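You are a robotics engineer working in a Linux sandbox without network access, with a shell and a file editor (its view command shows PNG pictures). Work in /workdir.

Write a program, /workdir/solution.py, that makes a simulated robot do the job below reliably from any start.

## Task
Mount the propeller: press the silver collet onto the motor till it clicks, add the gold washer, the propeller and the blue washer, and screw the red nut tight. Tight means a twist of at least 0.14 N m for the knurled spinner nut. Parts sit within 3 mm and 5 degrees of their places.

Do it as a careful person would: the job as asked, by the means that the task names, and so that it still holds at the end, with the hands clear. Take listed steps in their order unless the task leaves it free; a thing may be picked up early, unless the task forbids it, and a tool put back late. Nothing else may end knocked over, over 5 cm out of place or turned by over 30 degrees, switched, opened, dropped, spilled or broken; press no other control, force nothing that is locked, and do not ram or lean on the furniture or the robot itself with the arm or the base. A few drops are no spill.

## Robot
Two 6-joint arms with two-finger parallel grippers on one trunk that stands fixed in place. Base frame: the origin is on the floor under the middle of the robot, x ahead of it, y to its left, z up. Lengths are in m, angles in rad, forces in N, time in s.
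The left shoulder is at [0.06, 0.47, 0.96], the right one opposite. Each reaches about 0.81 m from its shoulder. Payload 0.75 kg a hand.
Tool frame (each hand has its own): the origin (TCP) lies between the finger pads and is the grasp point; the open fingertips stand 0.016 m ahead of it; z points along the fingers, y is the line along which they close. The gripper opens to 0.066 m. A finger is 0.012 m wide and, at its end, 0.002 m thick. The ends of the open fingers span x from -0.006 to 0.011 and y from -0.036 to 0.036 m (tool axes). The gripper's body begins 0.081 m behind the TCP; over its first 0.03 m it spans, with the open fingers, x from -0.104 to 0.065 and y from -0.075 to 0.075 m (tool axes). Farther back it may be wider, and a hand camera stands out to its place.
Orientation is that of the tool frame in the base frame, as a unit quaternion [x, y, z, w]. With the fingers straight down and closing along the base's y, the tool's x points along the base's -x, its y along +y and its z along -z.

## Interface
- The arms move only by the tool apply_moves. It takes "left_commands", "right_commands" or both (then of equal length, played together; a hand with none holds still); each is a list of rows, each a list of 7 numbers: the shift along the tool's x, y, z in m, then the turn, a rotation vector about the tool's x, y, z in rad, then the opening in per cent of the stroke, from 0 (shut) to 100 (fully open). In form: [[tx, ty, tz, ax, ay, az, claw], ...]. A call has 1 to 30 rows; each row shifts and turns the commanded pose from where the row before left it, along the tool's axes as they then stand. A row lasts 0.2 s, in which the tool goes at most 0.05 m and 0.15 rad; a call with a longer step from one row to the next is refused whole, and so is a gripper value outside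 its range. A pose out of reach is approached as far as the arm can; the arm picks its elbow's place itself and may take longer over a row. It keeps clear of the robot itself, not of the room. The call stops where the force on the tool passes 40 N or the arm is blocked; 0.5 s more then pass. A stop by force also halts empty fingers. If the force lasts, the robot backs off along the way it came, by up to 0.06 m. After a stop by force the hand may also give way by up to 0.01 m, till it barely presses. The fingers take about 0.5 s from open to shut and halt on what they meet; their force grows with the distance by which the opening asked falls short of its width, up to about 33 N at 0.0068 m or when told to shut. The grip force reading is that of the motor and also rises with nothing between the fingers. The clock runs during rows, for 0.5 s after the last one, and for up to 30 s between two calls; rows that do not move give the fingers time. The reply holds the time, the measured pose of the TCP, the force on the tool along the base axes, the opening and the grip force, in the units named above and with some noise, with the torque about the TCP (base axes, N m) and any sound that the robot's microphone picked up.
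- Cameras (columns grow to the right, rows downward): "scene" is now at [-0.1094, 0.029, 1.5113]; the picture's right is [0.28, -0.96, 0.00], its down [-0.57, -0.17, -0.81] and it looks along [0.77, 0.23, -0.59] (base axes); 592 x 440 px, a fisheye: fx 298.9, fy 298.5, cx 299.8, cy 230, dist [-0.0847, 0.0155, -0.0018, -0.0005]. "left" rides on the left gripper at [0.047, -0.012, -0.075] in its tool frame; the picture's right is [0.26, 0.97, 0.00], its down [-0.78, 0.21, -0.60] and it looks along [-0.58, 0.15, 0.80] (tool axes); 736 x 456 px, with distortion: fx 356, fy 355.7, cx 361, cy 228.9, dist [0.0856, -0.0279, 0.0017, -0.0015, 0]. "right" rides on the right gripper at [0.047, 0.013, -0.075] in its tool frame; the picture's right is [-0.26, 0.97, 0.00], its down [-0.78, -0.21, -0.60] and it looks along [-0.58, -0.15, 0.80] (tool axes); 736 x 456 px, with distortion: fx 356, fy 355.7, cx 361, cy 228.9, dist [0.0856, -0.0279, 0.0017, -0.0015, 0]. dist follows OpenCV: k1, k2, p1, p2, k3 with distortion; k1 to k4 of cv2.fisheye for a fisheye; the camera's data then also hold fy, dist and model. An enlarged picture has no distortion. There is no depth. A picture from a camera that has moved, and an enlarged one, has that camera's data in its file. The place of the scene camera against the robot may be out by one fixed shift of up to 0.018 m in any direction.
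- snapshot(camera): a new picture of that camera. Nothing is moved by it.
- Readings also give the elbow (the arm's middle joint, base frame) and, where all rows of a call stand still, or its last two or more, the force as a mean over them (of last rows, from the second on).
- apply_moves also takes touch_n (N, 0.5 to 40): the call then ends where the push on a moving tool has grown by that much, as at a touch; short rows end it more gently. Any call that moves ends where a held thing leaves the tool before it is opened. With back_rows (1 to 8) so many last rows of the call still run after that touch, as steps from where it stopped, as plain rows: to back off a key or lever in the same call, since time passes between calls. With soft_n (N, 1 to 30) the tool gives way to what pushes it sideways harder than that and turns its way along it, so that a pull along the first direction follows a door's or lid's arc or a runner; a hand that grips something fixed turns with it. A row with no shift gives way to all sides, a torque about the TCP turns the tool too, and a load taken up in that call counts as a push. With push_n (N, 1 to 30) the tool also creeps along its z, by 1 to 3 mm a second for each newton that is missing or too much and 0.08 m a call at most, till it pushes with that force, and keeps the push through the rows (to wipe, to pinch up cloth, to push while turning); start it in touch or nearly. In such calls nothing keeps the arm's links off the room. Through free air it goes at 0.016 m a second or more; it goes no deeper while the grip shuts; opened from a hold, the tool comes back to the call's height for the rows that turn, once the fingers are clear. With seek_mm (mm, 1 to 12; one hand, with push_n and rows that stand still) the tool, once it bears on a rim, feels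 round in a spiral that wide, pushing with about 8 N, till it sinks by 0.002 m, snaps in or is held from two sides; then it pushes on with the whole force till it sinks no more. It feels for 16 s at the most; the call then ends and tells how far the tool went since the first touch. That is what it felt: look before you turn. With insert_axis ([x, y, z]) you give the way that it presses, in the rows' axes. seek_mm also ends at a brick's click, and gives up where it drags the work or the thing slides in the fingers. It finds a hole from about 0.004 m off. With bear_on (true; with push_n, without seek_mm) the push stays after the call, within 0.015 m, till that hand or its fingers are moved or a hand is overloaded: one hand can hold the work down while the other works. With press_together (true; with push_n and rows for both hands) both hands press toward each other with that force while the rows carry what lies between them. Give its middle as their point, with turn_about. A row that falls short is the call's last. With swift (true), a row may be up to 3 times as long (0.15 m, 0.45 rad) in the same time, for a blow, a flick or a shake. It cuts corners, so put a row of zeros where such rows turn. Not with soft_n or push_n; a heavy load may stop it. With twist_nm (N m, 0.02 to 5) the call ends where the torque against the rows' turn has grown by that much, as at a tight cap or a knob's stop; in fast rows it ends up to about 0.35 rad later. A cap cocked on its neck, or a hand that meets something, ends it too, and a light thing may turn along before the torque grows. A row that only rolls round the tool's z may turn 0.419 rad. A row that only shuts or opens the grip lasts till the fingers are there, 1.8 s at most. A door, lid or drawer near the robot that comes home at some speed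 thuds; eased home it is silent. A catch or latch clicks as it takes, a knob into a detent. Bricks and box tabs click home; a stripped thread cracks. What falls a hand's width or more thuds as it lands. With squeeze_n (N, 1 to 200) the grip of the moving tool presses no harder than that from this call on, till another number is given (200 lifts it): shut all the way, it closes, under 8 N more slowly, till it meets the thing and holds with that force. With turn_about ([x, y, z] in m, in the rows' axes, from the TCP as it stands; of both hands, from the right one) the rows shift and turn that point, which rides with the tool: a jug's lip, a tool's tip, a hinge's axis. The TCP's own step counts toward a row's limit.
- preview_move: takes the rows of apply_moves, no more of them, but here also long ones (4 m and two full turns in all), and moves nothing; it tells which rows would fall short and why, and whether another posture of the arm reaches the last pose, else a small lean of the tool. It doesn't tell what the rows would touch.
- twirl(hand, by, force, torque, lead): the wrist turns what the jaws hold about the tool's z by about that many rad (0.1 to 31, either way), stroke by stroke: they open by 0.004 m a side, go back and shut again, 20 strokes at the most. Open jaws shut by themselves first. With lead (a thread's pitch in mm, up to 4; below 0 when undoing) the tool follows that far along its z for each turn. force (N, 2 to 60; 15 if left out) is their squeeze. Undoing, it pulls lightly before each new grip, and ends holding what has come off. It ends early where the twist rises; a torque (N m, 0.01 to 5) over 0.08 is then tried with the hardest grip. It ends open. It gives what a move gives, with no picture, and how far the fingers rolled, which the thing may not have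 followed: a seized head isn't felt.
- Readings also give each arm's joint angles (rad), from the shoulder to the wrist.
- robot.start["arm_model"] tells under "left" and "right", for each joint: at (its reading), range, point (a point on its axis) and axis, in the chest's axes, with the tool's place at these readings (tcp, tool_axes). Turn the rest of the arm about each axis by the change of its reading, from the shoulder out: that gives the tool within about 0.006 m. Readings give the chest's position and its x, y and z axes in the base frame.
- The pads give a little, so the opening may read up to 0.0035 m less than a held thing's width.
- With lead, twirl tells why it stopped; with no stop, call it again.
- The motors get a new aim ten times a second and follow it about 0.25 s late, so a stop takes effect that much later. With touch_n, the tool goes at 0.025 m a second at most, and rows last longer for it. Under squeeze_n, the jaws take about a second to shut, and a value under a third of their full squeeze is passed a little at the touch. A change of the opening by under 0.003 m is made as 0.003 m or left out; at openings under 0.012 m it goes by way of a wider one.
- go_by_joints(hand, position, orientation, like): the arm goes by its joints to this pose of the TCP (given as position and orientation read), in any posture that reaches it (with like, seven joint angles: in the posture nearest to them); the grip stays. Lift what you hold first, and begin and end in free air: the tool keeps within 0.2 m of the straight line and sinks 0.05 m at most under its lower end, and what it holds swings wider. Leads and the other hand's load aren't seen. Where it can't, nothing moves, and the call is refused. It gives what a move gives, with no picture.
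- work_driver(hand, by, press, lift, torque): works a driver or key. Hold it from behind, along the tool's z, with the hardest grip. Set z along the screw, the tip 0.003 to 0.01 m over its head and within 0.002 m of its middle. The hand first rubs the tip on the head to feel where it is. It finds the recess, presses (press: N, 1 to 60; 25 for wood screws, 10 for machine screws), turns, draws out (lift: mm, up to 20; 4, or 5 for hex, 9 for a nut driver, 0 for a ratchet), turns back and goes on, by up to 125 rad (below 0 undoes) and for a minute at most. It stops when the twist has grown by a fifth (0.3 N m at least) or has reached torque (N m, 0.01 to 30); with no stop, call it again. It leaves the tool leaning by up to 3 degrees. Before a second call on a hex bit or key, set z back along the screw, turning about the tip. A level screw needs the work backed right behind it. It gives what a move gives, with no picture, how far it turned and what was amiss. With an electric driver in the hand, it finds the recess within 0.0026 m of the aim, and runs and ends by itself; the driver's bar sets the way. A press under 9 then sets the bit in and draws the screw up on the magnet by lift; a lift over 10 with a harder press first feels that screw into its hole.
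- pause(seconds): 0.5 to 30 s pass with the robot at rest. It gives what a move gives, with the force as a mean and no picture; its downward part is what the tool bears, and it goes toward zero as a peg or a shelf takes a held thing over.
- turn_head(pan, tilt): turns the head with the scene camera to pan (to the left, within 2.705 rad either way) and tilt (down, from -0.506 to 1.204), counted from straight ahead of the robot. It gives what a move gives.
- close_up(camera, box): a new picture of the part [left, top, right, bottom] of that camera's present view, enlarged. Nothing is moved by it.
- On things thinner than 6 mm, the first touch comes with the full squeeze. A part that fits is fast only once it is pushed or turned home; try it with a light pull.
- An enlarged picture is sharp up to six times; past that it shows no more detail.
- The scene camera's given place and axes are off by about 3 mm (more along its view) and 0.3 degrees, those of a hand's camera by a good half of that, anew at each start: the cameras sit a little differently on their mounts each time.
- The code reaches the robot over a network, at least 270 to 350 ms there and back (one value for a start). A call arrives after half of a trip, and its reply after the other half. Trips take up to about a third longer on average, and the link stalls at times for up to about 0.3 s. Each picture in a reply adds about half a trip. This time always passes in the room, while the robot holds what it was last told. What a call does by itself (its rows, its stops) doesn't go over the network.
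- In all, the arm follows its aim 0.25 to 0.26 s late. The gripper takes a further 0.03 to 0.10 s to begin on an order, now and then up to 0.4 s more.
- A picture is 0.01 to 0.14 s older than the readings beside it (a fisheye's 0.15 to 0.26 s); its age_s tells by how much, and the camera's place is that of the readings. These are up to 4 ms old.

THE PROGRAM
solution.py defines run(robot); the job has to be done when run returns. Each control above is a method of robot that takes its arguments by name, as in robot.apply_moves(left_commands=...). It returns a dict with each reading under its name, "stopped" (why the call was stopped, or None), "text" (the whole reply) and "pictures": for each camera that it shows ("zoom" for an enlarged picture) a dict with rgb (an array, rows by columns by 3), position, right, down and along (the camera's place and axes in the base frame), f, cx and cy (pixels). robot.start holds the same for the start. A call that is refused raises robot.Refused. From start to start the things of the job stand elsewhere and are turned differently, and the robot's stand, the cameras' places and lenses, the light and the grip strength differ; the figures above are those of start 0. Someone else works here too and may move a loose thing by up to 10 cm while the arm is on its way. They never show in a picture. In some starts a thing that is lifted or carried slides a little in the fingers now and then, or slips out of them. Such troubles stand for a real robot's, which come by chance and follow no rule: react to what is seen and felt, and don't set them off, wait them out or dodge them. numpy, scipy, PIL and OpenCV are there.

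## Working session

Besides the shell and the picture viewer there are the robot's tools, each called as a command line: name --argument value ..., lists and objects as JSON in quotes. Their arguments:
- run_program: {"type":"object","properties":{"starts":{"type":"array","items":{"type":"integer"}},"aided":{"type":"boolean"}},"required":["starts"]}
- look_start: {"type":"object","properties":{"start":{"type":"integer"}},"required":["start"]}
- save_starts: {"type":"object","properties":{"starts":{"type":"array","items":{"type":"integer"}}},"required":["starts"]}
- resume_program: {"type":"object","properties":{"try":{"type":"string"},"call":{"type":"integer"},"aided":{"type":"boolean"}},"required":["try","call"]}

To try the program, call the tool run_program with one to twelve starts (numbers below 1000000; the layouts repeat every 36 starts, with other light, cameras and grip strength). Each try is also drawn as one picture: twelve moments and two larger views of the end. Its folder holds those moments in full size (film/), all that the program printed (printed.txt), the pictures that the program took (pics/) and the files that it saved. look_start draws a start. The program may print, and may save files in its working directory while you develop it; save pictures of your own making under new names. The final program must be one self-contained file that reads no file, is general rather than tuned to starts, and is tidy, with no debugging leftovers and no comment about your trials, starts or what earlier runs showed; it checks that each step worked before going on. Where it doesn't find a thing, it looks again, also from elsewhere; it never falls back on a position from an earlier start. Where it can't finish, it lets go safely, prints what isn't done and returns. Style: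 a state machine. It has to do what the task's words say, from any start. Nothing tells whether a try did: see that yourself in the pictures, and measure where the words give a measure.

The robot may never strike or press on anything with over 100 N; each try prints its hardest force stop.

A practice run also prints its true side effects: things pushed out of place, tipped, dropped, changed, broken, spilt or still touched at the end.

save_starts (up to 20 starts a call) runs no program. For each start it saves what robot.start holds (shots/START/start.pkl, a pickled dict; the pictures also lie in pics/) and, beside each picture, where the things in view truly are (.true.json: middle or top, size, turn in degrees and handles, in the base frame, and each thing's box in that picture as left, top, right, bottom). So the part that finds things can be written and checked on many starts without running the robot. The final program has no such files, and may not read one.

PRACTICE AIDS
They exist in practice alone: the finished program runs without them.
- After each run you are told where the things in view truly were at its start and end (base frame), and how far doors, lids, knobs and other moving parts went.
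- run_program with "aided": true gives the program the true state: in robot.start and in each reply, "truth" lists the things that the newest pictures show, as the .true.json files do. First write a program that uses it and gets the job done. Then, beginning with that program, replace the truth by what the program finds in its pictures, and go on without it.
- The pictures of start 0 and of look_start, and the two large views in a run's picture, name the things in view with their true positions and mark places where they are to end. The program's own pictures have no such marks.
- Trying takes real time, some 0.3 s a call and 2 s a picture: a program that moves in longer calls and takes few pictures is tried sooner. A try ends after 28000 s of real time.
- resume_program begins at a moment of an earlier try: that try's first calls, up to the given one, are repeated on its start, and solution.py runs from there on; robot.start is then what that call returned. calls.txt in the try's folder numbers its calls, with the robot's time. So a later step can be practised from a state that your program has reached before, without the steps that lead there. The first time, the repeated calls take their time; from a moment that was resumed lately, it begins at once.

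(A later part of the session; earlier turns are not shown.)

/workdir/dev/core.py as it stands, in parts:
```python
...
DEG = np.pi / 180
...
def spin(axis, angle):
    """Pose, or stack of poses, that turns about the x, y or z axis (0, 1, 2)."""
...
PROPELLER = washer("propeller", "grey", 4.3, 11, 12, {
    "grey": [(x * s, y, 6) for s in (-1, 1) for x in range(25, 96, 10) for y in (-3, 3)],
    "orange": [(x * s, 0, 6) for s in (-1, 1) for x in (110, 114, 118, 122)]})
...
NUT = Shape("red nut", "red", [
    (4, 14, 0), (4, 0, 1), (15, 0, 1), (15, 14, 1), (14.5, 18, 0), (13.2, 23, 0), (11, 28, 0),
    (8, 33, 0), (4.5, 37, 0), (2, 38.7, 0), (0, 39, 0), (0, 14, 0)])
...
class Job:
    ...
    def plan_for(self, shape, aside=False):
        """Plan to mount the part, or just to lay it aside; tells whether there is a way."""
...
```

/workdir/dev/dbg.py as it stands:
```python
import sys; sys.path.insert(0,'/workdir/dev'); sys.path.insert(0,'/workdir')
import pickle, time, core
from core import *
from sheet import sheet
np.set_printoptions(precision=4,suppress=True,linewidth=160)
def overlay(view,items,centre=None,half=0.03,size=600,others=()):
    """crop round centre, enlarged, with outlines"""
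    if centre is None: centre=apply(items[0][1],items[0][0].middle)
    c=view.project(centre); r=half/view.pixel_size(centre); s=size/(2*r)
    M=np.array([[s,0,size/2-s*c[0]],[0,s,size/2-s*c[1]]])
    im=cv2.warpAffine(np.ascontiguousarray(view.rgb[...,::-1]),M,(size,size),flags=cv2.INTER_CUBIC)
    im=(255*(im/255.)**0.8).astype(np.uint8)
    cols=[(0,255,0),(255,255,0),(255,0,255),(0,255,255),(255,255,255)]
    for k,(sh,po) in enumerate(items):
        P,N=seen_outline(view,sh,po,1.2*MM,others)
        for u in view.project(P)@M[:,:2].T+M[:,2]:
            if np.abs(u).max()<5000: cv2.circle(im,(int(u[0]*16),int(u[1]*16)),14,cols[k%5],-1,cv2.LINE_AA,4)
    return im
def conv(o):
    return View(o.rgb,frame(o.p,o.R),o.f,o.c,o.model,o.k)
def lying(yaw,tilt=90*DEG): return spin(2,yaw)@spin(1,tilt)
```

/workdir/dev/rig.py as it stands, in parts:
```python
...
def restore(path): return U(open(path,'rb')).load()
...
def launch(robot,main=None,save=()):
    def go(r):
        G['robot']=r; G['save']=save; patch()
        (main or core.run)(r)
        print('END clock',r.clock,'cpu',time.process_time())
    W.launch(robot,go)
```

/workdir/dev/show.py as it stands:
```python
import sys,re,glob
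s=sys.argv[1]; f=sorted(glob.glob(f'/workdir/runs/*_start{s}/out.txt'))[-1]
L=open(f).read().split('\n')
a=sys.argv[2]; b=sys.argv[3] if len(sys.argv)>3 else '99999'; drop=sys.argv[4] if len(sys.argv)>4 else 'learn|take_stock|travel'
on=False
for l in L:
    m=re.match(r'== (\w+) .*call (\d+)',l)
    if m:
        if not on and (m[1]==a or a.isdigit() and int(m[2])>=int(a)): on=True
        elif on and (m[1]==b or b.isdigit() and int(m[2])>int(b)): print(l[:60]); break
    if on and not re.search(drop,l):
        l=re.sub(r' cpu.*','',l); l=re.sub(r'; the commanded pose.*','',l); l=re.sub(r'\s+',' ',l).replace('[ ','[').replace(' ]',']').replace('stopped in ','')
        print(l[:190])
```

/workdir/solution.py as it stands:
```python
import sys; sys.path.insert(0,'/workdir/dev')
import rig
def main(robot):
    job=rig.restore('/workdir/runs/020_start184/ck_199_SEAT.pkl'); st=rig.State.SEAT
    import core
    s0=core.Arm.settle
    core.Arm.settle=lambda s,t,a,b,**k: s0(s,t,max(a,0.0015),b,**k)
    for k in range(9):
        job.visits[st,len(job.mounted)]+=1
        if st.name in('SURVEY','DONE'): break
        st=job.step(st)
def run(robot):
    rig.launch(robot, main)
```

```bash
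cd /workdir; cat dev/rig.py; cat dev/summ.py; cat build.py; cat dev/tt.sh
```

```text
"""dev instrumentation: traces, overlays, checkpoints"""
import os; os.environ['OMP_NUM_THREADS']=os.environ['OPENBLAS_NUM_THREADS']='1'
import sys; sys.path.insert(0,'/workdir/dev'); sys.path.insert(0,'/workdir')
import core, pickle, time, copyreg, io, resource, wrap as W
from core import *
from dbg import overlay
np.set_printoptions(precision=1,suppress=True,linewidth=200)
S6=np.array([1e3]*3+[57.3]*3)
NAMES={'collet':COLLET,'drive washer':GOLD,'propeller':PROPELLER,'prop washer':BLUE,'knurled spinner nut':NUT}
SH={s.name:s for s in (*ORDER,MOTOR)}
G={'robot':None,'job':None,'k':0,'depth':0,'pics':True,'truth':{}}
class P(pickle.Pickler):
    def persistent_id(s,o):
        if isinstance(o,Shape): return o.name
        if o is G['robot']: return 'robot'
    def reducer_override(s,o):
        if isinstance(o,View): o.maps={}
        return NotImplemented
class U(pickle.Unpickler):
    def persistent_load(s,i): return G['robot'] if i=='robot' else SH[i]
def restore(path): return U(open(path,'rb')).load()
def desc(shape,pose):
    m=apply(pose,shape.middle); a=pose[:3,2]
    return f"{m[0]*1e3:.1f} {m[1]*1e3:.1f} {(m[2]-BENCH_Z)*1e3:.1f} tilt {np.arccos(np.clip(a[2],-1,1))/DEG:.1f}@{np.arctan2(a[1],a[0])/DEG:.0f}"
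def tr(shape):
    for n,t in truth(G['robot'].last).items():
        if NAMES.get(n) is shape: c=np.array(t['centre'])*1e3; return f"T[{c[0]:.0f} {c[1]:.0f} {c[2]-860:.0f} t{t.get('tilt')} y{t.get('yaw',t.get('turn'))}]"
    return ''
def shot(tag,views,shape,poses,others):
    if not G['pics']: return ''
    ims=[overlay(v,[(shape,p) for p in poses],half=0.036,size=360,others=others) for v in views if v.contains(v.project(apply(poses[0],shape.middle)),0)][-2:]
    if ims: G['k']+=1; cv2.imwrite(f"f{G['k']:03d}_{tag}_{shape.name.split()[0]}.jpg",np.hstack(ims)); return f"f{G['k']:03d}"
    return ''
def unplaced(views): return '' if all(getattr(v,'placed',1) for v in views) else 'UNPLACED'
def FT(a): return f"F {np.array(a.reply[a.side+'_ft_force'])} Tq {np.round(a.reply[a.side+'_wrist_torque'],2).tolist()} w {a.width*1e3:.1f}"+(f" HEARD {a.reply['heard']}" if a.reply.get('heard') else '')
def held():
    j=G['job']
    if j is None or j.grasp is None: return ''
    p=j.held_pose(); d=(p-j.motor)[:3,3]*1e3
    return f"| held {d} tilt {np.arccos(np.clip(p[2,2],-1,1))/DEG:.1f}" if norm(d[:2])<30 else ''
def patch():
    fit0,tri0,inf0,ax0=core.fit,core.triangulate,core.in_fingers,core.on_axis
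    def fit(views,shape,pose,spread,others=(),**k):
        f=fit0(views,shape,pose,spread,others,**k); who=sys._getframe(1).f_code.co_name
        if who in('pick','take_stock'):
            print(f"   fit[{who}] {shape.name}: {desc(shape,f.pose)} sup {f.support:.2f} cov {f.coverage:.2f} col {f.colour:.2f} moved",difference(f.pose,pose)*S6,tr(shape),unplaced(views),shot(who,views,shape,[f.pose],others) if who=='pick' else '')
        return f
    def tri(views,shape,pose,motor,others):
        f=tri0(views,shape,pose,motor,others)
        print(f"   tri {shape.name}: {desc(shape,f.pose)} sc {f.score:.2f}",tr(shape),unplaced(views),shot('tri',views,shape,[f.pose],others))
        return f
    def inf(views,shape,pose,tool,others):
        f=inf0(views,shape,pose,tool,others); d=difference(inverse(tool)@f.pose,inverse(tool)@pose)*S6
        print(f"   in_fingers {shape.name}: {desc(shape,f.pose)} sup {f.support:.2f} cov {f.coverage:.2f} col {f.colour:.2f} moved(tool)",d,tr(shape),unplaced(views),shot('held',views,shape,[f.pose],others))
        return f
    def ax(views,shape,seat,rise,others):
        f=ax0(views,shape,seat,rise,others)
        print(f"   on_axis {shape.name}: {desc(shape,f.pose)} sup {f.support:.2f} cov {f.coverage:.2f} col {f.colour:.2f} off seat",(f.pose-seat)[:3,3]*1e3,tr(shape),unplaced(views),shot('axis',views,shape,[f.pose],others))
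        return f
    core.fit,core.triangulate,core.in_fingers,core.on_axis=fit,tri,inf,ax
    learn0=ArmModel.learn
    def learn(s,q,cam):
        d=difference(cam,s.camera(q))*S6; learn0(s,q,cam); print('   learn surprise',d,'rest',s.rest*S6)
    ArmModel.learn=learn
    def wrapm(name):
        f=getattr(Arm,name)
        def g(s,*a,**k):
            n=G['robot'].n; c=G['robot'].clock; r=f(s,*a,**k); R=G['robot']
            if name in('glide','settle'): print(f"   [{R.n}] {name} x{R.n-n} left",difference(a[0],s.pose)*S6,FT(s),held())
            elif name=='travel': print(f"   [{R.n}] travel {s.side} via {len(a[0])-1} q",np.round(a[0][-1],2).tolist(),'left',(a[0][-1]-s.angles)/DEG,f'w {s.width*1e3:.1f}',s.reply.get('heard',''))
            elif name=='grip': print(f"   [{R.n}] grip {a[0]*1e3:.0f}",FT(s),'ff',s.reply[s.side+'_finger_force'])
            elif name=='push': print(f"   [{R.n}] push {a[0]}",FT(s),held())
            else: print(f"   [{R.n}] seek {R.clock-c:.0f}s",FT(s),held())
            return r
        setattr(Arm,name,g)
    for n in('glide','settle','travel','grip','push','seek'): wrapm(n)
    m0=Wrench.move
    def move(s,nut,end):
        m0(s,nut,end); a=s.arm; o=(apply(a.pose,PINCH)-apply(nut@s.grasp,PINCH))*1e3
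        print(f"   [{G['robot'].n}] {'turn' if a.opening==0 else 'open'} {end/DEG:.0f} off",o,f"M {s.torque():.2f} fr {s.friction:.2f} w {a.width*1e3:.1f}",tr(NUT),a.reply.get('heard',''))
    Wrench.move=move
    step0=Job.step
    def step(s,state):
        r=G['robot']; G['job']=s
        print(f"== {state.name} {s.part.name if s.part else ''} call {r.n} clock {r.clock:.0f} cpu {time.process_time():.0f} rss {resource.getrusage(0).ru_maxrss>>10}")
        if state.name in G.get('save',()): P(open(f'ck_{r.n}_{state.name}.pkl','wb')).dump(s)
        nxt=step0(s,state)
        if state.name=='CHOOSE' and s.plan.arm: p=s.plan; print(f"   plan {s.part.name} cost {p.cost:.1f} {p.arm.side} h {p.grip.height*1e3:.1f} lean {p.grip.lean/DEG:.0f} sh {p.grip.shallow*1e3:.1f}",'' if p.relay is None else 'relay '+desc(s.part,p.relay))
        if state.name=='CALIBRATE' and s.motor is not None: print('   motor',s.motor[:3,3]*1e3)
        if state.name=='REACH' and s.wrench: w=s.wrench; print(f"   wrench {w.arm.side} sweep {w.sweep/DEG:.0f} lean {angle_between(w.grasp[:3,2],-UP)/DEG:.0f}")
        return nxt
    Job.step=step
def truth(r):
    T=r.get('truth'); T=T['things'] if isinstance(T,dict) else T
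    return {t['name']:t for t in T or []}
def launch(robot,main=None,save=()):
    def go(r):
        G['robot']=r; G['save']=save; patch()
        (main or core.run)(r)
        print('END clock',r.clock,'cpu',time.process_time())
    W.launch(robot,go)
import sys,re,glob,collections
run=sys.argv[1]
for f in sorted(glob.glob(f'/workdir/runs/{run}_start*/out.txt'),key=lambda f:int(re.search(r'start(\d+)',f)[1])):
    s=int(re.search(r'start(\d+)',f)[1]); L=open(f).read().split('\n'); seq=[]
    AB=dict(CALIBRATE='Cal',SURVEY='',INSPECT='',SWEEP='Sw',CHOOSE='',PICK='P',SET_DOWN='Down',ALIGN='A',SEAT='S',PRESS='Pr',ENGAGE='E',RELEASE='',CHECK='c',REACH='Re',SCREW='s',TIGHTEN='T',RECOVER='REC',GIVE_UP='GIVEUP')
    for l in L:
        m=re.match(r'== (\w+) .*call (\d+)',l)
        if m and AB.get(m[1],m[1]): seq.append(AB.get(m[1],m[1])+(m[2] if m[1] in('RECOVER','SWEEP','SET_DOWN') else ''))
        if 'is mounted' in l: seq.append('|')
        if 'interrupted' in l: seq.append('<'+re.sub(r'.*(: |\) )','',re.sub(r'; the comm.*| \(the read.*','',l))[:36]+'>')
        if 'Traceback' in l: seq.append('TRACEBACK')
        if l.startswith('END'): seq.append('END %.0f'%float(l.split()[2]))
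    print(s,f'L{s%36}',' '.join(seq))
import glob,sys
src=''.join(open(f).read() for f in sorted(glob.glob('/workdir/src/*.py')))
open('/workdir/dev/core.py','w').write(src)
if len(sys.argv)>1: open('/workdir/solution.py','w').write(src)
awk '/^== REACH/{on=1} on' runs/$1_start$2/out.txt | grep 'turn \|wrench\|^== [RST]\|on_axis\|STOP\|PROBE' | sed 's/ cpu.*//; s/; the commanded.*//; s/stopped in //; s/  */ /g; s/\[ /[/g; s/ \]/]/g; s/on_axis red nut.*off seat/seen/; s/ red nut call/ /; s/Tq \[[^,]*,[^,]*, /Tz [/; s/T\[[0-9]* [-0-9]* /T[/; s/UNPLACED//; s/(.* hand): the//' | cut -c1-110
```

```bash
cd /workdir; python3 build.py; cat > dev/stub.py <<'E'
import sys; sys.path.insert(0,'/workdir/dev')
import rig
def run(robot):
    rig.launch(robot, save=('CHOOSE','SEAT','REACH','TIGHTEN'))
E
cp dev/stub.py solution.py; df -h /workdir | tail -1; du -sh runs
```

```text
/dev/vda        252G   12G   70G  15% /
11G	runs
```

run_program --starts '[192,193,194,195,196,197,198,199,200,201,202,203]' --aided true

```text
start 192: the program ran to its end; ended at 1025 s after 368 calls; force stops 0; side effects: none; picture: runs/022_start192/film.png
truly, at the start (base frame, m): drive washer middle [0.371, -0.081, 0.867], turned -151.0 degrees; propeller middle [0.503, 0.295, 0.866], turned -126.0 degrees; prop washer middle [0.512, -0.051, 0.881], turned -94.0 degrees; collet middle [0.349, 0.037, 0.866], turned -174.0 degrees; knurled spinner nut middle [0.481, -0.129, 0.875], turned -48.0 degrees; peg block middle [0.54, -0.026, 0.872], turned -94.0 degrees
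truly, at the end (base frame, m): drive washer middle [0.505, 0.105, 0.974], turned -136.0 degrees; propeller middle [0.505, 0.104, 0.987], turned 178.0 degrees; prop washer middle [0.505, 0.104, 0.995], turned -171.0 degrees; knurled spinner nut middle [0.505, 0.105, 1.017], turned 169.0 degrees
truly, parts that move: multimeter dial turns from -50 (shut) to 50 (open) degrees: -50 at the start, -50 to -50 on the way, -50 at the end; tweezers prong turns from 0 (shut) to 5 (open) degrees: -0 at the start, -0 to -0 on the way, -0 at the end

start 193: the program ran to its end; ended at 835 s after 319 calls; force stops 0; side effects: none; picture: runs/022_start193/film.png
truly, at the start (base frame, m): drive washer middle [0.503, 0.284, 0.867], turned -35.0 degrees; propeller middle [0.345, 0.228, 0.866], turned 81.0 degrees; prop washer middle [0.419, -0.003, 0.881], turned -92.0 degrees; collet middle [0.35, 0.039, 0.866], turned -4.0 degrees; knurled spinner nut middle [0.462, 0.205, 0.881], turned 81.0 degrees; multimeter lead middle [0.615, 0.248, 0.868]; spare wing rib middle [0.6, 0.405, 0.862], turned -87.0 degrees; peg block middle [0.447, 0.023, 0.872], turned -92.0 degrees
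truly, at the end (base frame, m): drive washer middle [0.455, 0.155, 0.974], turned -42.0 degrees; propeller middle [0.455, 0.155, 0.987], turned 18.0 degrees; prop washer middle [0.455, 0.155, 0.995], turned -174.0 degrees; knurled spinner nut middle [0.455, 0.155, 1.018], turned 93.0 degrees
truly, parts that move: multimeter dial turns from -50 (shut) to 50 (open) degrees: -50 at the start, -50 to -50 on the way, -50 at the end; tweezers prong turns from 0 (shut) to 5 (open) degrees: -0 at the start, -0 to -0 on the way, -0 at the end; master switch turns from -12 (shut) to 12 (open) degrees: -12 at the start, -12 to -12 on the way, -12 at the end

start 194: the program ran to its end; ended at 1387 s after 510 calls; force stops 0; side effects: none; picture: runs/022_start194/film.png
truly, at the start (base frame, m): drive washer middle [0.336, -0.179, 0.867], turned -90.0 degrees; propeller middle [0.465, 0.042, 0.866], turned -88.0 degrees; prop washer middle [0.452, -0.37, 0.881], turned -66.0 degrees; collet middle [0.344, -0.041, 0.866], turned -65.0 degrees; knurled spinner nut middle [0.522, -0.21, 0.875], turned 90.0 degrees; peg block middle [0.466, -0.335, 0.872], turned -66.0 degrees
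truly, at the end (base frame, m): drive washer middle [0.455, -0.145, 0.974], turned -82.0 degrees; propeller middle [0.455, -0.145, 0.987], turned -128.0 degrees; prop washer middle [0.455, -0.145, 0.995], turned -26.0 degrees; knurled spinner nut middle [0.455, -0.145, 1.018], turned 138.0 degrees; peg block middle [0.466, -0.335, 0.872], turned -66.0 degrees; battery plug middle [0.616, -0.574, 0.894], turned -90.0 degrees; flight battery middle [0.616, -0.538, 0.876], turned -90.0 degrees
truly, parts that move: multimeter dial turns from -50 (shut) to 50 (open) degrees: -50 at the start, -50 to -50 on the way, -50 at the end

start 195: the program ran to its end; ended at 854 s after 329 calls; force stops 0; side effects: none; picture: runs/022_start195/film.png
truly, at the start (base frame, m): drive washer middle [0.322, 0.053, 0.867], turned -81.0 degrees; propeller middle [0.353, 0.39, 0.866], turned 85.0 degrees; prop washer middle [0.387, 0.15, 0.881], turned -88.0 degrees; collet middle [0.262, 0.374, 0.866], turned -129.0 degrees; knurled spinner nut middle [0.477, 0.252, 0.875], turned -71.0 degrees; multimeter lead middle [0.565, 0.398, 0.868]; spare wing rib middle [0.55, 0.555, 0.862], turned -87.0 degrees; peg block middle [0.413, 0.179, 0.872], turned -88.0 degrees; transmitter switch middle [0.579, -0.595, 0.905], turned to -12.0 degrees (shut -12.0, open 12.0); multimeter plug middle [0.623, 0.34, 0.864], turned 21.0 degrees; flight battery middle [0.59, 0.25, 0.876], turned -86.0 degrees; multimeter dial middle [0.696, 0.42, 0.902], turned to -50.0 degrees (shut -50.0, open 50.0); flap lever middle [0.629, -0.604, 0.922], turned to -25.0 degrees (shut -25.0, open 25.0); aileron trim knob middle [0.582, -0.705, 0.91], turned to -0.0 degrees (shut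 -90.0, open 90.0); sanding block middle [0.678, 0.555, 0.875], turned -88.0 degrees; multimeter middle [0.71, 0.42, 0.882], turned -90.0 degrees
truly, at the end (base frame, m): drive washer middle [0.405, 0.305, 0.974], turned -67.0 degrees; propeller middle [0.405, 0.305, 0.987], turned 133.0 degrees; prop washer middle [0.405, 0.305, 0.995], turned -146.0 degrees; knurled spinner nut middle [0.405, 0.305, 1.018], turned 115.0 degrees; transmitter switch middle [0.579, -0.595, 0.905], turned to -12.0 degrees (shut -12.0, open 12.0); spare wing rib middle [0.55, 0.555, 0.862], turned -87.0 degrees; aileron trim knob middle [0.582, -0.705, 0.91], turned to -0.0 degrees (shut -90.0, open 90.0); flap lever middle [0.629, -0.604, 0.922], turned to -25.0 degrees (shut -25.0, open 25.0); multimeter lead middle [0.565, 0.398, 0.868]; radio transmitter middle [0.636, -0.65, 0.885], turned -90.0 degrees
truly, parts that move: transmitter switch turns from -12 (shut) to 12 (open) degrees: -12 at the start, -12 to -12 on the way, -12 at the end; multimeter dial turns from -50 (shut) to 50 (open) degrees: -50 at the start, -50 to -50 on the way, -50 at the end; flap lever turns from -25 (shut) to 25 (open) degrees: -25 at the start, -25 to -25 on the way, -25 at the end; aileron trim knob turns from -90 (shut) to 90 (open) degrees: -0 at the start, -0 to -0 on the way, -0 at the end; tweezers prong turns from 0 (shut) to 5 (open) degrees: -0 at the start, -0 to -0 on the way, -0 at the end

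start 196: the program ran to its end; ended at 921 s after 345 calls; force stops 0; side effects: none; picture: runs/022_start196/film.png
truly, at the start (base frame, m): drive washer middle [0.386, -0.049, 0.875], turned -107.0 degrees; propeller middle [0.386, 0.119, 0.866], turned 106.0 degrees; prop washer middle [0.32, -0.283, 0.881], turned -108.0 degrees; collet middle [0.277, 0.112, 0.866], turned 172.0 degrees; knurled spinner nut middle [0.449, -0.235, 0.875], turned 81.0 degrees; peg block middle [0.354, -0.265, 0.872], turned -108.0 degrees; multimeter lead middle [0.565, -0.002, 0.868]; spare wing rib middle [0.55, 0.155, 0.862], turned -87.0 degrees; flight battery middle [0.59, -0.15, 0.876], turned -86.0 degrees; multimeter plug middle [0.623, -0.06, 0.864], turned 21.0 degrees
truly, at the end (base frame, m): drive washer middle [0.405, -0.095, 0.974], turned 13.0 degrees; propeller middle [0.405, -0.095, 0.987], turned 150.0 degrees; prop washer middle [0.405, -0.095, 0.995], turned 81.0 degrees; collet middle [0.405, -0.095, 0.986], turned 66.0 degrees; knurled spinner nut middle [0.405, -0.095, 1.018], turned -168.0 degrees; battery plug middle [0.566, -0.524, 0.894], turned -90.0 degrees; flight battery middle [0.566, -0.488, 0.876], turned -90.0 degrees; peg block middle [0.355, -0.264, 0.872], turned -108.0 degrees; black battery lead middle [0.598, -0.634, 0.871]; red battery lead middle [0.601, -0.627, 0.871]; flight controller middle [0.613, -0.638, 0.869], turned 46.0 degrees; long black supply lead middle [0.604, -0.48, 0.863]; long red supply lead middle [0.606, -0.485, 0.863]
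truly, parts that move: multimeter dial turns from -50 (shut) to 50 (open) degrees: -50 at the start, -50 to -50 on the way, -50 at the end; tweezers prong turns from 0 (shut) to 5 (open) degrees: -0 at the start, -0 to -0 on the way, -0 at the end

start 197: the program ran to its end; ended at 942 s after 353 calls; force stops 0; side effects: none; picture: runs/022_start197/film.png
truly, at the start (base frame, m): drive washer middle [0.411, -0.014, 0.871], turned 113.0 degrees; propeller middle [0.389, 0.279, 0.866], turned -138.0 degrees; prop washer middle [0.424, -0.153, 0.881], turned -84.0 degrees; collet middle [0.318, -0.184, 0.866], turned -97.0 degrees; knurled spinner nut middle [0.345, 0.126, 0.875], turned 85.0 degrees; peg block middle [0.448, -0.123, 0.872], turned -84.0 degrees; multimeter lead middle [0.565, 0.148, 0.868]; flight battery middle [0.59, 0.0, 0.876], turned -86.0 degrees; spare wing rib middle [0.55, 0.305, 0.862], turned -87.0 degrees
truly, at the end (base frame, m): drive washer middle [0.405, 0.055, 0.974], turned -172.0 degrees; propeller middle [0.405, 0.055, 0.987], turned 62.0 degrees; prop washer middle [0.405, 0.055, 0.995], turned -105.0 degrees; knurled spinner nut middle [0.405, 0.055, 1.017], turned -43.0 degrees; black battery lead middle [0.598, -0.484, 0.871]; red battery lead middle [0.601, -0.477, 0.871]
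truly, parts that move: multimeter dial turns from -50 (shut) to 50 (open) degrees: -50 at the start, -50 to -50 on the way, -50 at the end

start 198: the program ran to its end; ended at 906 s after 344 calls; force stops 0; side effects: none; picture: runs/022_start198/film.png
truly, at the start (base frame, m): drive washer middle [0.36, 0.018, 0.867], turned 62.0 degrees; propeller middle [0.481, 0.096, 0.866], turned -61.0 degrees; prop washer middle [0.49, -0.199, 0.881], turned -107.0 degrees; collet middle [0.475, -0.3, 0.866], turned 132.0 degrees; knurled spinner nut middle [0.316, -0.152, 0.875], turned -144.0 degrees; peg block middle [0.524, -0.181, 0.872], turned -107.0 degrees; flight battery middle [0.616, -0.438, 0.876], turned -90.0 degrees; battery plug middle [0.616, -0.474, 0.894], turned -90.0 degrees; multimeter lead middle [0.615, 0.048, 0.868]; long black supply lead middle [0.654, -0.43, 0.863]; long red supply lead middle [0.656, -0.435, 0.863]; flight battery middle [0.64, -0.1, 0.876], turned -86.0 degrees; spare wing rib middle [0.6, 0.205, 0.862], turned -87.0 degrees
truly, at the end (base frame, m): drive washer middle [0.455, -0.045, 0.974], turned 155.0 degrees; propeller middle [0.455, -0.045, 0.987], turned -22.0 degrees; prop washer middle [0.455, -0.045, 0.995], turned -136.0 degrees; collet middle [0.455, -0.045, 0.986], turned -40.0 degrees; knurled spinner nut middle [0.455, -0.045, 1.017], turned -79.0 degrees
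truly, parts that move: multimeter dial turns from -50 (shut) to 50 (open) degrees: -50 at the start, -50 to -50 on the way, -50 at the end

start 199: the program ran to its end; ended at 979 s after 367 calls; force stops 0; side effects: none; picture: runs/022_start199/film.png
truly, at the start (base frame, m): drive washer middle [0.478, 0.156, 0.867], turned 104.0 degrees; propeller middle [0.292, 0.186, 0.866], turned 74.0 degrees; prop washer middle [0.335, -0.125, 0.881], turned -117.0 degrees; collet middle [0.296, -0.159, 0.866], turned 176.0 degrees; knurled spinner nut middle [0.392, -0.107, 0.885], turned 81.0 degrees; peg block middle [0.371, -0.113, 0.872], turned -117.0 degrees; multimeter lead middle [0.565, 0.147, 0.868]; spare wing rib middle [0.55, 0.305, 0.862], turned -87.0 degrees; flight battery middle [0.566, -0.338, 0.876], turned -90.0 degrees; battery plug middle [0.566, -0.374, 0.894], turned -90.0 degrees; flight battery middle [0.59, 0.0, 0.876], turned -86.0 degrees; multimeter plug middle [0.623, 0.09, 0.864], turned 21.0 degrees; long black supply lead middle [0.604, -0.33, 0.863]; long red supply lead middle [0.606, -0.335, 0.863]; multimeter dial middle [0.696, 0.17, 0.902], turned to -50.0 degrees (shut -50.0, open 50.0)
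truly, at the end (base frame, m): drive washer middle [0.405, 0.055, 0.974], turned 97.0 degrees; propeller middle [0.405, 0.055, 0.987], turned 1.0 degrees; prop washer middle [0.405, 0.056, 0.995], turned -162.0 degrees; knurled spinner nut middle [0.405, 0.055, 1.017], turned 83.0 degrees; black battery lead middle [0.598, -0.484, 0.871]; red battery lead middle [0.601, -0.477, 0.871]
truly, parts that move: multimeter dial turns from -50 (shut) to 50 (open) degrees: -50 at the start, -50 to -50 on the way, -50 at the end

start 200: the program ran to its end; ended at 825 s after 310 calls; force stops 0; side effects: none; picture: runs/022_start200/film.png
truly, at the start (base frame, m): drive washer middle [0.297, 0.093, 0.867], turned -156.0 degrees; propeller middle [0.386, 0.286, 0.866], turned -50.0 degrees; prop washer middle [0.303, -0.038, 0.881], turned -116.0 degrees; collet middle [0.295, -0.143, 0.866], turned -73.0 degrees; knurled spinner nut middle [0.472, 0.006, 0.875], turned -168.0 degrees; peg block middle [0.339, -0.025, 0.872], turned -116.0 degrees; multimeter lead middle [0.565, 0.198, 0.868]; flight battery middle [0.59, 0.05, 0.876], turned -86.0 degrees; spare wing rib middle [0.55, 0.355, 0.862], turned -87.0 degrees; multimeter plug middle [0.623, 0.14, 0.864], turned 21.0 degrees; flight battery middle [0.566, -0.288, 0.876], turned -90.0 degrees; battery plug middle [0.566, -0.324, 0.894], turned -90.0 degrees; multimeter dial middle [0.696, 0.22, 0.902], turned to -50.0 degrees (shut -50.0, open 50.0)
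truly, at the end (base frame, m): drive washer middle [0.405, 0.105, 0.974], turned 157.0 degrees; propeller middle [0.405, 0.104, 0.987], turned -163.0 degrees; prop washer middle [0.405, 0.105, 0.995], turned 125.0 degrees; knurled spinner nut middle [0.405, 0.105, 1.017], turned -69.0 degrees; transmitter switch middle [0.579, -0.795, 0.905], turned to -12.0 degrees (shut -12.0, open 12.0)
truly, parts that move: multimeter dial turns from -50 (shut) to 50 (open) degrees: -50 at the start, -50 to -50 on the way, -50 at the end; transmitter switch turns from -12 (shut) to 12 (open) degrees: -12 at the start, -12 to -12 on the way, -12 at the end; tweezers prong turns from 0 (shut) to 5 (open) degrees: -0 at the start, -0 to -0 on the way, -0 at the end

start 201: the program ran to its end; ended at 923 s after 358 calls; force stops 0; side effects: none; picture: runs/022_start201/film.png
truly, at the start (base frame, m): drive washer middle [0.438, -0.093, 0.875], turned -152.0 degrees; propeller middle [0.373, -0.042, 0.866], turned -90.0 degrees; prop washer middle [0.473, -0.246, 0.881], turned -58.0 degrees; collet middle [0.393, 0.004, 0.866], turned 144.0 degrees; knurled spinner nut middle [0.467, 0.1, 0.875], turned -36.0 degrees; peg block middle [0.482, -0.209, 0.872], turned -58.0 degrees; multimeter lead middle [0.615, 0.047, 0.868]; spare wing rib middle [0.6, 0.205, 0.862], turned -87.0 degrees
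truly, at the end (base frame, m): drive washer middle [0.455, -0.045, 0.974], turned -161.0 degrees; propeller middle [0.455, -0.045, 0.987], turned -47.0 degrees; prop washer middle [0.455, -0.045, 0.995], turned 35.0 degrees; knurled spinner nut middle [0.455, -0.045, 1.017], turned 151.0 degrees; battery plug middle [0.616, -0.474, 0.894], turned -90.0 degrees
truly, parts that move: multimeter dial turns from -50 (shut) to 50 (open) degrees: -50 at the start, -50 to -50 on the way, -50 at the end

start 202: the program ran to its end; ended at 922 s after 340 calls; force stops 0; side effects: none; picture: runs/022_start202/film.png
truly, at the start (base frame, m): drive washer middle [0.51, 0.225, 0.867], turned 113.0 degrees; propeller middle [0.417, 0.302, 0.866], turned 9.0 degrees; prop washer middle [0.368, -0.043, 0.881], turned -89.0 degrees; collet middle [0.515, -0.021, 0.866], turned 124.0 degrees; knurled spinner nut middle [0.321, 0.222, 0.875], turned 91.0 degrees; multimeter lead middle [0.615, 0.248, 0.868]; peg block middle [0.394, -0.015, 0.872], turned -89.0 degrees; spare wing rib middle [0.6, 0.405, 0.862], turned -87.0 degrees
truly, at the end (base frame, m): drive washer middle [0.455, 0.155, 0.974], turned 113.0 degrees; propeller middle [0.455, 0.155, 0.987], turned -76.0 degrees; prop washer middle [0.455, 0.155, 0.995], turned -153.0 degrees; knurled spinner nut middle [0.455, 0.155, 1.018], turned 120.0 degrees
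truly, parts that move: multimeter dial turns from -50 (shut) to 50 (open) degrees: -50 at the start, -50 to -50 on the way, -50 at the end

start 203: the program ran to its end; ended at 1002 s after 395 calls; force stops 0; side effects: none; picture: runs/022_start203/film.png
truly, at the start (base frame, m): drive washer middle [0.512, 0.243, 0.867], turned -85.0 degrees; propeller middle [0.368, 0.329, 0.866], turned -72.0 degrees; prop washer middle [0.365, 0.019, 0.881], turned -104.0 degrees; collet middle [0.4, -0.011, 0.875], turned -39.0 degrees; knurled spinner nut middle [0.529, 0.084, 0.875], turned -126.0 degrees; peg block middle [0.397, 0.039, 0.872], turned -104.0 degrees; multimeter lead middle [0.615, 0.248, 0.868]; spare wing rib middle [0.6, 0.405, 0.862], turned -87.0 degrees; flight battery middle [0.64, 0.1, 0.876], turned -86.0 degrees
truly, at the end (base frame, m): drive washer middle [0.455, 0.155, 0.974], turned -116.0 degrees; propeller middle [0.455, 0.155, 0.987], turned -92.0 degrees; prop washer middle [0.455, 0.155, 0.995], turned -148.0 degrees; collet middle [0.455, 0.155, 0.986], turned -145.0 degrees; knurled spinner nut middle [0.529, 0.084, 0.875], turned -126.0 degrees
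truly, parts that move: multimeter dial turns from -50 (shut) to 50 (open) degrees: -50 at the start, -50 to -50 on the way, -50 at the end
```

```bash
cd /workdir; python3 dev/summ.py 022; grep -h "withstands" runs/022_start*/out.txt; tail -5 runs/022_start203/out.txt
```

```text
192 L12 Cal P A S Pr c | P A S c | P A S c | P A S A S c | P Down213 P A S E c Re s s s T c | END 1024
193 L13 Cal P A S Pr c | P A S c | P Down132 P A S c | P A S c | P A S E c Re s s s T c | END 834
194 L14 Cal P Down56 P A S Pr c | P A S c | P P A S c | P A S A S A A S c | P Down265 P P P P Down351 P P A S E c Re s s s T c | END 1386
195 L15 Cal P A S Pr c | P A S c | P Down133 P A S c | P A S c | P A S E c Re s s s T c | END 854
196 L16 Cal P A S Pr c | P A S c | P A S c | P A S c | P Down215 P A S E c Re s s s T c | END 920
197 L17 Cal P A S Pr c | P A S c | P Down136 P A S c | P A S c | P A S E c Re s s s s T c | END 941
198 L18 Cal P A S Pr c | P A S c | P A S c | P A S c | P A S E c Re s s s T c | END 905
199 L19 Cal P A S Pr c | P P P A S c | P A S c | P A S c | P A S A S A S E c Re s s s s T c | END 979
200 L20 Cal P A S Pr c | P A S c | P A S c | P A S c | P A S E c Re s s s T c | END 825
201 L21 Cal P A S Pr c | P A S A S c | P A S c | P A S c | P A S E c Re s s s T c | END 923
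202 L22 Cal P Down68 P A A S Pr c | P A S c | P A S c | P A S c | P A S E c Re s s s T c | END 921
203 L23 Cal P A S Pr c | P A S c | P A S c | P A S c | GIVEUP END 1002
The nut withstands a twist of 0.29 N m.
The nut withstands a twist of 0.25 N m.
The nut withstands a twist of 0.28 N m.
The nut withstands a twist of 0.29 N m.
The nut withstands a twist of 0.25 N m.
The nut withstands a twist of 0.38 N m.
The nut withstands a twist of 0.36 N m.
The nut withstands a twist of 0.25 N m.
The nut withstands a twist of 0.33 N m.
The nut withstands a twist of 0.25 N m.
The nut withstands a twist of 0.22 N m.
Not mounted: red nut
   [392] grip 66 F [-3.1 -1.8  0.1] Tq [-0.01, 0.0, 0.06] w 66.0 ff 0.3
   [393] travel right via 0 q [0.66, 0.99, 0.62, 0.96, 0.8, 2.03] left [-0.1 -0.1 -0.3  0.3 -0.2 -0.5] w 66.0 
   [395] travel right via 0 q [-0.52, -0.24, 1.6, 0.0, 1.78, -0.52] left [-0.4 -0.2  0.5  0.  -0.6 -0.1] w 66.0 
END clock 1002.0 cpu 248.161506779
```

```bash
cd /workdir; python3 dev/show.py 203 200 99999 'learn|travel' | cut -c1-190 | head -70; python3 dev/show.py 203 0 30 'learn|travel' | cut -c1-190 | head -30; ls runs/022_start203/*.pkl
```

```text
== INSPECT red nut call 205 clock 479
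 tri red nut: 532.9 78.4 14.9 tilt 89.9@-127 sc 0.41 T[529 84 15 t90 y-126.0] f021
== CHOOSE red nut call 209 clock 508
== SURVEY red nut call 209 clock 508
== INSPECT red nut call 219 clock 526
 tri red nut: 532.9 78.5 14.9 tilt 89.9@-127 sc 0.40 T[529 84 15 t90 y-126.0] f022
== CHOOSE red nut call 223 clock 544
== SURVEY red nut call 223 clock 544
== INSPECT red nut call 233 clock 562
 tri red nut: 532.8 78.4 14.9 tilt 89.9@-127 sc 0.41 T[529 84 15 t90 y-126.0] f023
== CHOOSE red nut call 237 clock 580
== SURVEY red nut call 237 clock 580
== INSPECT red nut call 247 clock 598
 tri red nut: 532.8 78.5 14.9 tilt 89.9@-127 sc 0.41 T[529 84 15 t90 y-126.0] f024
== CHOOSE red nut call 251 clock 616
== SURVEY red nut call 251 clock 616
== INSPECT red nut call 261 clock 634
 tri red nut: 532.7 78.4 15.0 tilt 89.9@-127 sc 0.41 T[529 84 15 t90 y-126.0] f025
== CHOOSE red nut call 265 clock 653
== SURVEY red nut call 265 clock 653
== INSPECT red nut call 275 clock 670
 tri red nut: 532.8 78.4 14.9 tilt 89.9@-127 sc 0.40 T[529 84 15 t90 y-126.0] f026
== CHOOSE red nut call 279 clock 689
== SURVEY red nut call 279 clock 689
== INSPECT red nut call 289 clock 706
 tri red nut: 532.8 78.5 15.0 tilt 89.9@-127 sc 0.40 T[529 84 15 t90 y-126.0] f027
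== CHOOSE red nut call 293 clock 725
== SURVEY red nut call 293 clock 725
== INSPECT red nut call 303 clock 742
 tri red nut: 532.7 78.4 14.9 tilt 89.9@-127 sc 0.40 T[529 84 15 t90 y-126.0] f028
== CHOOSE red nut call 307 clock 760
== SURVEY red nut call 307 clock 760
== INSPECT red nut call 317 clock 778
 tri red nut: 532.8 78.5 14.9 tilt 89.9@-127 sc 0.40 T[529 84 15 t90 y-126.0] f029
== CHOOSE red nut call 321 clock 797
== SURVEY red nut call 321 clock 797
== INSPECT red nut call 331 clock 814
 tri red nut: 532.7 78.5 15.0 tilt 89.9@-127 sc 0.42 T[529 84 15 t90 y-126.0] f030
== CHOOSE red nut call 335 clock 832
== SURVEY red nut call 335 clock 832
== INSPECT red nut call 345 clock 850
 tri red nut: 532.7 78.4 14.9 tilt 89.9@-127 sc 0.41 T[529 84 15 t90 y-126.0] f031
== CHOOSE red nut call 349 clock 869
== SURVEY red nut call 349 clock 869
== INSPECT red nut call 359 clock 887
 tri red nut: 532.8 78.5 14.9 tilt 89.9@-127 sc 0.42 T[529 84 15 t90 y-126.0] f032
== CHOOSE red nut call 363 clock 905
== SURVEY red nut call 363 clock 905
== INSPECT red nut call 373 clock 923
 tri red nut: 532.8 78.4 14.9 tilt 89.9@-127 sc 0.41 T[529 84 15 t90 y-126.0] f033
== CHOOSE red nut call 377 clock 942
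== SURVEY red nut call 377 clock 942
== INSPECT red nut call 387 clock 960
 tri red nut: 532.8 78.5 15.0 tilt 89.9@-127 sc 0.41 T[529 84 15 t90 y-126.0] f034
== CHOOSE red nut call 391 clock 978
== GIVE_UP red nut call 391 clock 978
Not mounted: red nut
 [392] grip 66 F [-3.1 -1.8 0.1] Tq [-0.01, 0.0, 0.06] w 66.0 ff 0.3
END clock 1002.0

== CALIBRATE call 3 clock 3
 motor [459.3 150.1 860.]
== INSPECT  call 33 clock 84 cpu 29 rss 273
runs/022_start203/calls.pkl
runs/022_start203/ck_107_SEAT.pkl
runs/022_start203/ck_127_CHOOSE.pkl
runs/022_start203/ck_143_SEAT.pkl
runs/022_start203/ck_161_CHOOSE.pkl
runs/022_start203/ck_177_SEAT.pkl
runs/022_start203/ck_197_CHOOSE.pkl
runs/022_start203/ck_209_CHOOSE.pkl
runs/022_start203/ck_223_CHOOSE.pkl
runs/022_start203/ck_237_CHOOSE.pkl
runs/022_start203/ck_251_CHOOSE.pkl
runs/022_start203/ck_265_CHOOSE.pkl
runs/022_start203/ck_279_CHOOSE.pkl
runs/022_start203/ck_293_CHOOSE.pkl
runs/022_start203/ck_307_CHOOSE.pkl
runs/022_start203/ck_321_CHOOSE.pkl
runs/022_start203/ck_335_CHOOSE.pkl
runs/022_start203/ck_349_CHOOSE.pkl
runs/022_start203/ck_363_CHOOSE.pkl
runs/022_start203/ck_377_CHOOSE.pkl
runs/022_start203/ck_391_CHOOSE.pkl
runs/022_start203/ck_52_CHOOSE.pkl
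runs/022_start203/ck_72_SEAT.pkl
runs/022_start203/ck_94_CHOOSE.pkl
```

View /workdir/runs/022_start203/film.png

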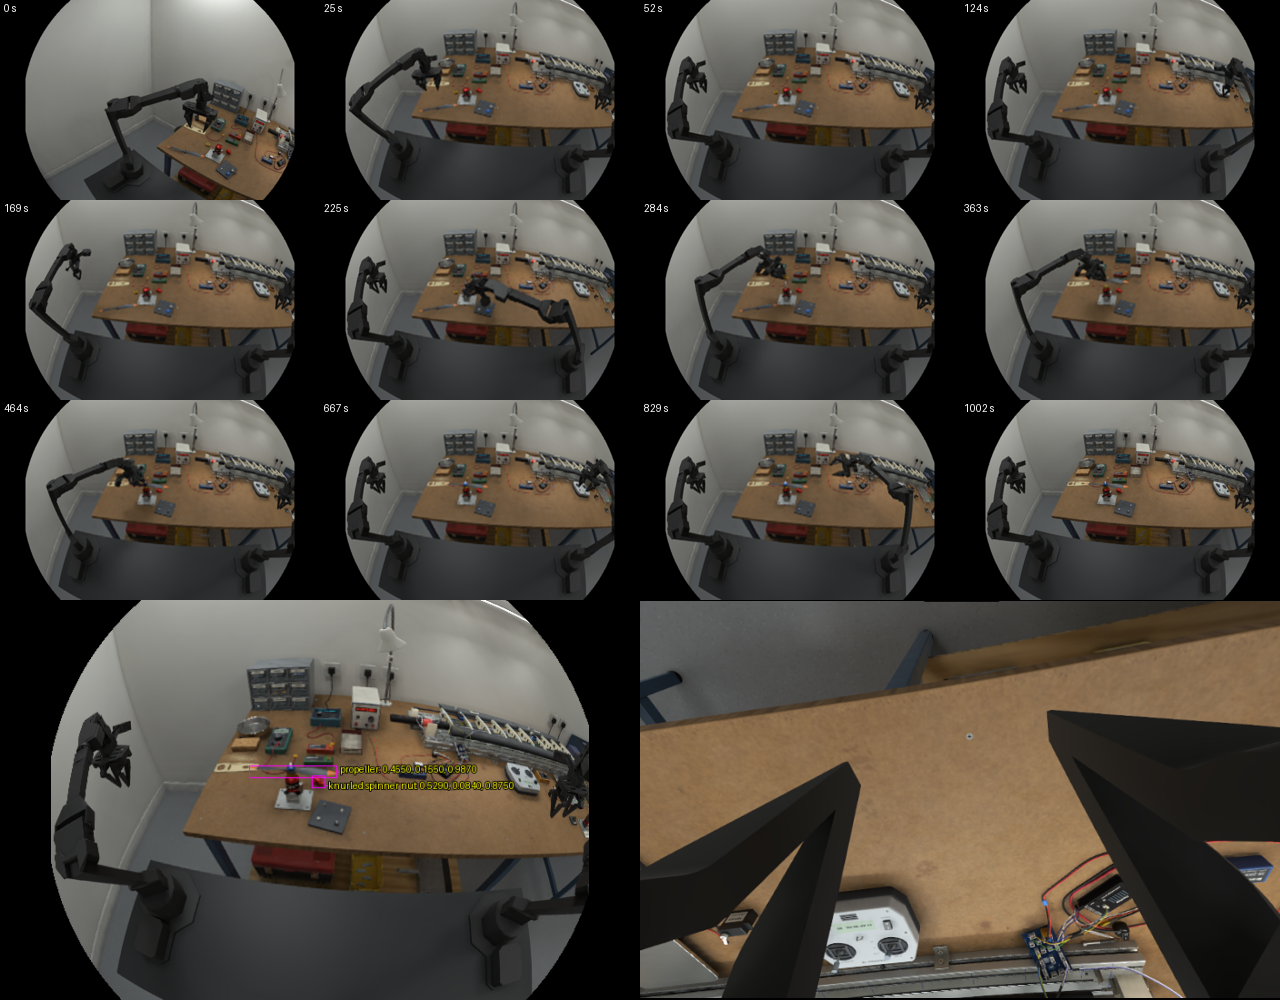

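```bash
cd /workdir; cat src/65_room.py; cat > dev/t55.py <<'E'
import sys,time; sys.path.insert(0,'/workdir/dev')
import rig; from core import *
job=rig.restore('/workdir/runs/022_start203/ck_209_CHOOSE.pkl')
p0=job.mounted[PROPELLER]; print(np.arctan2(p0[1,0],p0[0,0])/DEG)
for a in range(0,180,15):
    job.mounted[PROPELLER]=p0@spin(2,a*DEG); t=time.time(); job.plan_for(NUT); p=job.plan
    print(a,round(p.cost,1),p.arm and p.arm.side,p.relay is not None,round(time.time()-t,1))
del job.mounted[PROPELLER]; job.plan_for(NUT); print(job.plan.cost)
E
python3 dev/t55.py
```

```text
# ---------------------------------------------------------------- what is in the way

def box(low, high, step):
    """Points on the top and the sides of a box whose corners are given in mm."""
    points = grid(*(np.linspace(a, b, int((b - a) / step) + 2) for a, b in zip(low, high)))
    return points[(points == high).any(1) | (points[:, :2] == low[:2]).any(1)] * MM


STAND = np.vstack([
    box((-42, -55, 6), (42, 55, 7), 6), box((-20, -20, 12), (20, 20, 60), 6),
    box((20, -20, 12), (38, 20, 50), 7), box((-6, -33, 12), (6, -22, 85), 6),
    box((-3, -41, 74), (3, -33, 80), 6), MOTOR.surface(6 * MM)[0],
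    *(box((x - 8, y - 8, 49), (x + 8, y + 8, 56), 8) for x in (-22, 22) for y in (-22, 22))])
PEGS = grid([-27, 27], [-27, 27])
BLOCK = np.vstack([box((-52, -52, 8), (52, 52, 9), 6),
                   *(box((x - 3, y - 3, 12), (x + 3, y + 3, 25), 6) for x, y in PEGS)])
BLADES = np.array([(side * x, y * half, 6 + side * y * rise)
                   for x, half, rise in zip(range(16, 128, 5), np.interp(range(16, 128, 5), (16, 60, 126), (5, 12, 4)),
                                            np.interp(range(16, 128, 5), (16, 60, 126), (3, 4, 1)))
                   for side in (-1, 1) for y in (-1, 0, 1)]) * MM
# Further back on the bench stand other things: from so far behind the motor, up to so high.
CLUTTER = ((0.13, 0.04), (0.2, 0.1), (0.28, 0.3))


def bulk(shape):
    """Points all over a part."""
    return np.vstack([shape.skin[0], BLADES]) if shape is PROPELLER else shape.skin[0]


def find_block(top, washer):
    """The peg block's pose, given that this washer sits on one of its pegs; else None."""
    poses = (frame((*washer[:2, 3], BENCH_Z)) @ spin(2, np.arange(0, 360, 2) * DEG)
             @ frame((*PEGS[0] * MM, 0)))
    edge = box((-1000, -1000, 0), (1000, 1000, 0), 200)
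    edge = edge[np.abs(edge).max(1) == 1]
    dark = np.maximum(top.colour("grey"), top.colour("black"))
    inside, outside = ([look_up(top, dark, apply(pose, edge * half + 10 * MM * UP)).mean()
                        for pose in poses] for half in (48 * MM, 60 * MM))
    scores = np.subtract(inside, outside)
    return poses[scores.argmax()] if scores.max() > 0.3 else None


class Room:
    """The things on the bench as points, and how well a hand keeps clear of them."""

    BODY_MARGIN = 5 * MM

    def __init__(self, motor, block, things):
        clouds = [apply(motor, STAND), *(apply(pose, bulk(shape)) for shape, pose in things)]
        if block is not None:
            clouds.append(apply(block, BLOCK))
        self.points, self.motor = np.vstack(clouds), motor[:3, 3]

    def above_bench(self, tools, opening):
        """How far the hand, at each of these poses, stays above the bench and its clutter.
        The fingertips need less room than the body, as they may brush the bench."""
        axes, origins = tools[..., :3, :3], tools[..., :3, 3:]
        tips = (axes @ (FINGERTIPS * (1, opening, 1)).T + origins)[..., 2, :] - BENCH_Z
        tips = np.minimum(3 * tips, tips + 3 * MM)
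        x, _, z = np.moveaxis(axes @ BODY_CORNERS.T + origins, -2, 0)
        body = z - BENCH_Z
        for behind, height in CLUTTER:
            body = np.minimum(body, np.maximum(self.motor[0] + behind - x, z - BENCH_Z - height))
        return np.minimum(tips.min(-1), body.min(-1) - self.BODY_MARGIN)

    def clearance(self, arm, angles, shut, opened, load=None):
        """The least gap round the arm, and round the points that it carries, at each posture."""
        tools = arm.model.tool(angles)
        elbows, wrists, _ = links(arm.shoulder, angles + arm.model.errors[:6])
        gaps = self.above_bench(tools, opened)
        for k, (tool, elbow, wrist) in enumerate(zip(tools, elbows, wrists)):
            local = in_frames(tool, self.points)
            high = self.points[self.points[:, 2] > min(wrist[2], elbow[2]) - 0.1] - wrist
            along = np.clip(high @ (elbow - wrist) / FOREARM ** 2, 0, 1)
            gaps[k] = min(gaps[k], finger_gap(local, shut, opened).min(),
                          body_gap(local).min() - self.BODY_MARGIN,
                          norm(high - along[:, None] * (elbow - wrist)).min(initial=1) - 0.055)
            if load is not None:
                gaps[k] = min(gaps[k], cdist(local[::2], load).min(), apply(tool, load)[:, 2].min() - BENCH_Z)
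        return gaps

    def route(self, arm, goal, load=None):
        """Waypoints to the goal, with the arm raised on the way as far as is needed."""
        ends = np.array([arm.angles, goal])
        width = max(arm.width, arm.opening)
        wanted = np.minimum(self.clearance(arm, ends, 0, width, load) - 2 * MM, 30 * MM)
        best = (-np.inf, None)
        for rise in np.arange(0.0, 0.7, 0.06):
            heights = forward(arm.shoulder, ends)[:, 2, 3]
            rises = np.maximum(rise - (heights - heights.min()) / 0.5, 0)
            raised = ends - rises[:, None] * np.eye(6)[1]
            count = 2 * arm.rows_for(*raised, 1.0) + 2
            gaps = self.clearance(arm, np.linspace(*raised, count), 0, width, load)
            needed = np.minimum(30 * MM, np.minimum(wanted[0] + 0.1 * np.linspace(0, 1, count) + rises[0],
                                                    wanted[1] + 0.1 * np.linspace(1, 0, count) + rises[1]))
            waypoints = [*raised[rises > 0.01], goal]
            if (gaps >= needed).all():
                return waypoints
            best = max(best, (gaps.min(), waypoints), key=lambda entry: entry[0])
        return best[1]
87.00001109916089
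0 inf None False 4.8
15 inf None False 3.0
30 inf None False 2.9
45 3.9 right True 3.3
60 2.3 right True 3.0
75 2.3 right True 2.9
90 2.3 right True 2.8
105 2.3 right True 3.5
120 2.3 right True 3.0
135 2.8 right True 3.2
150 2.8 right True 3.2
165 4.4 right True 4.2
2.296835836448043
```

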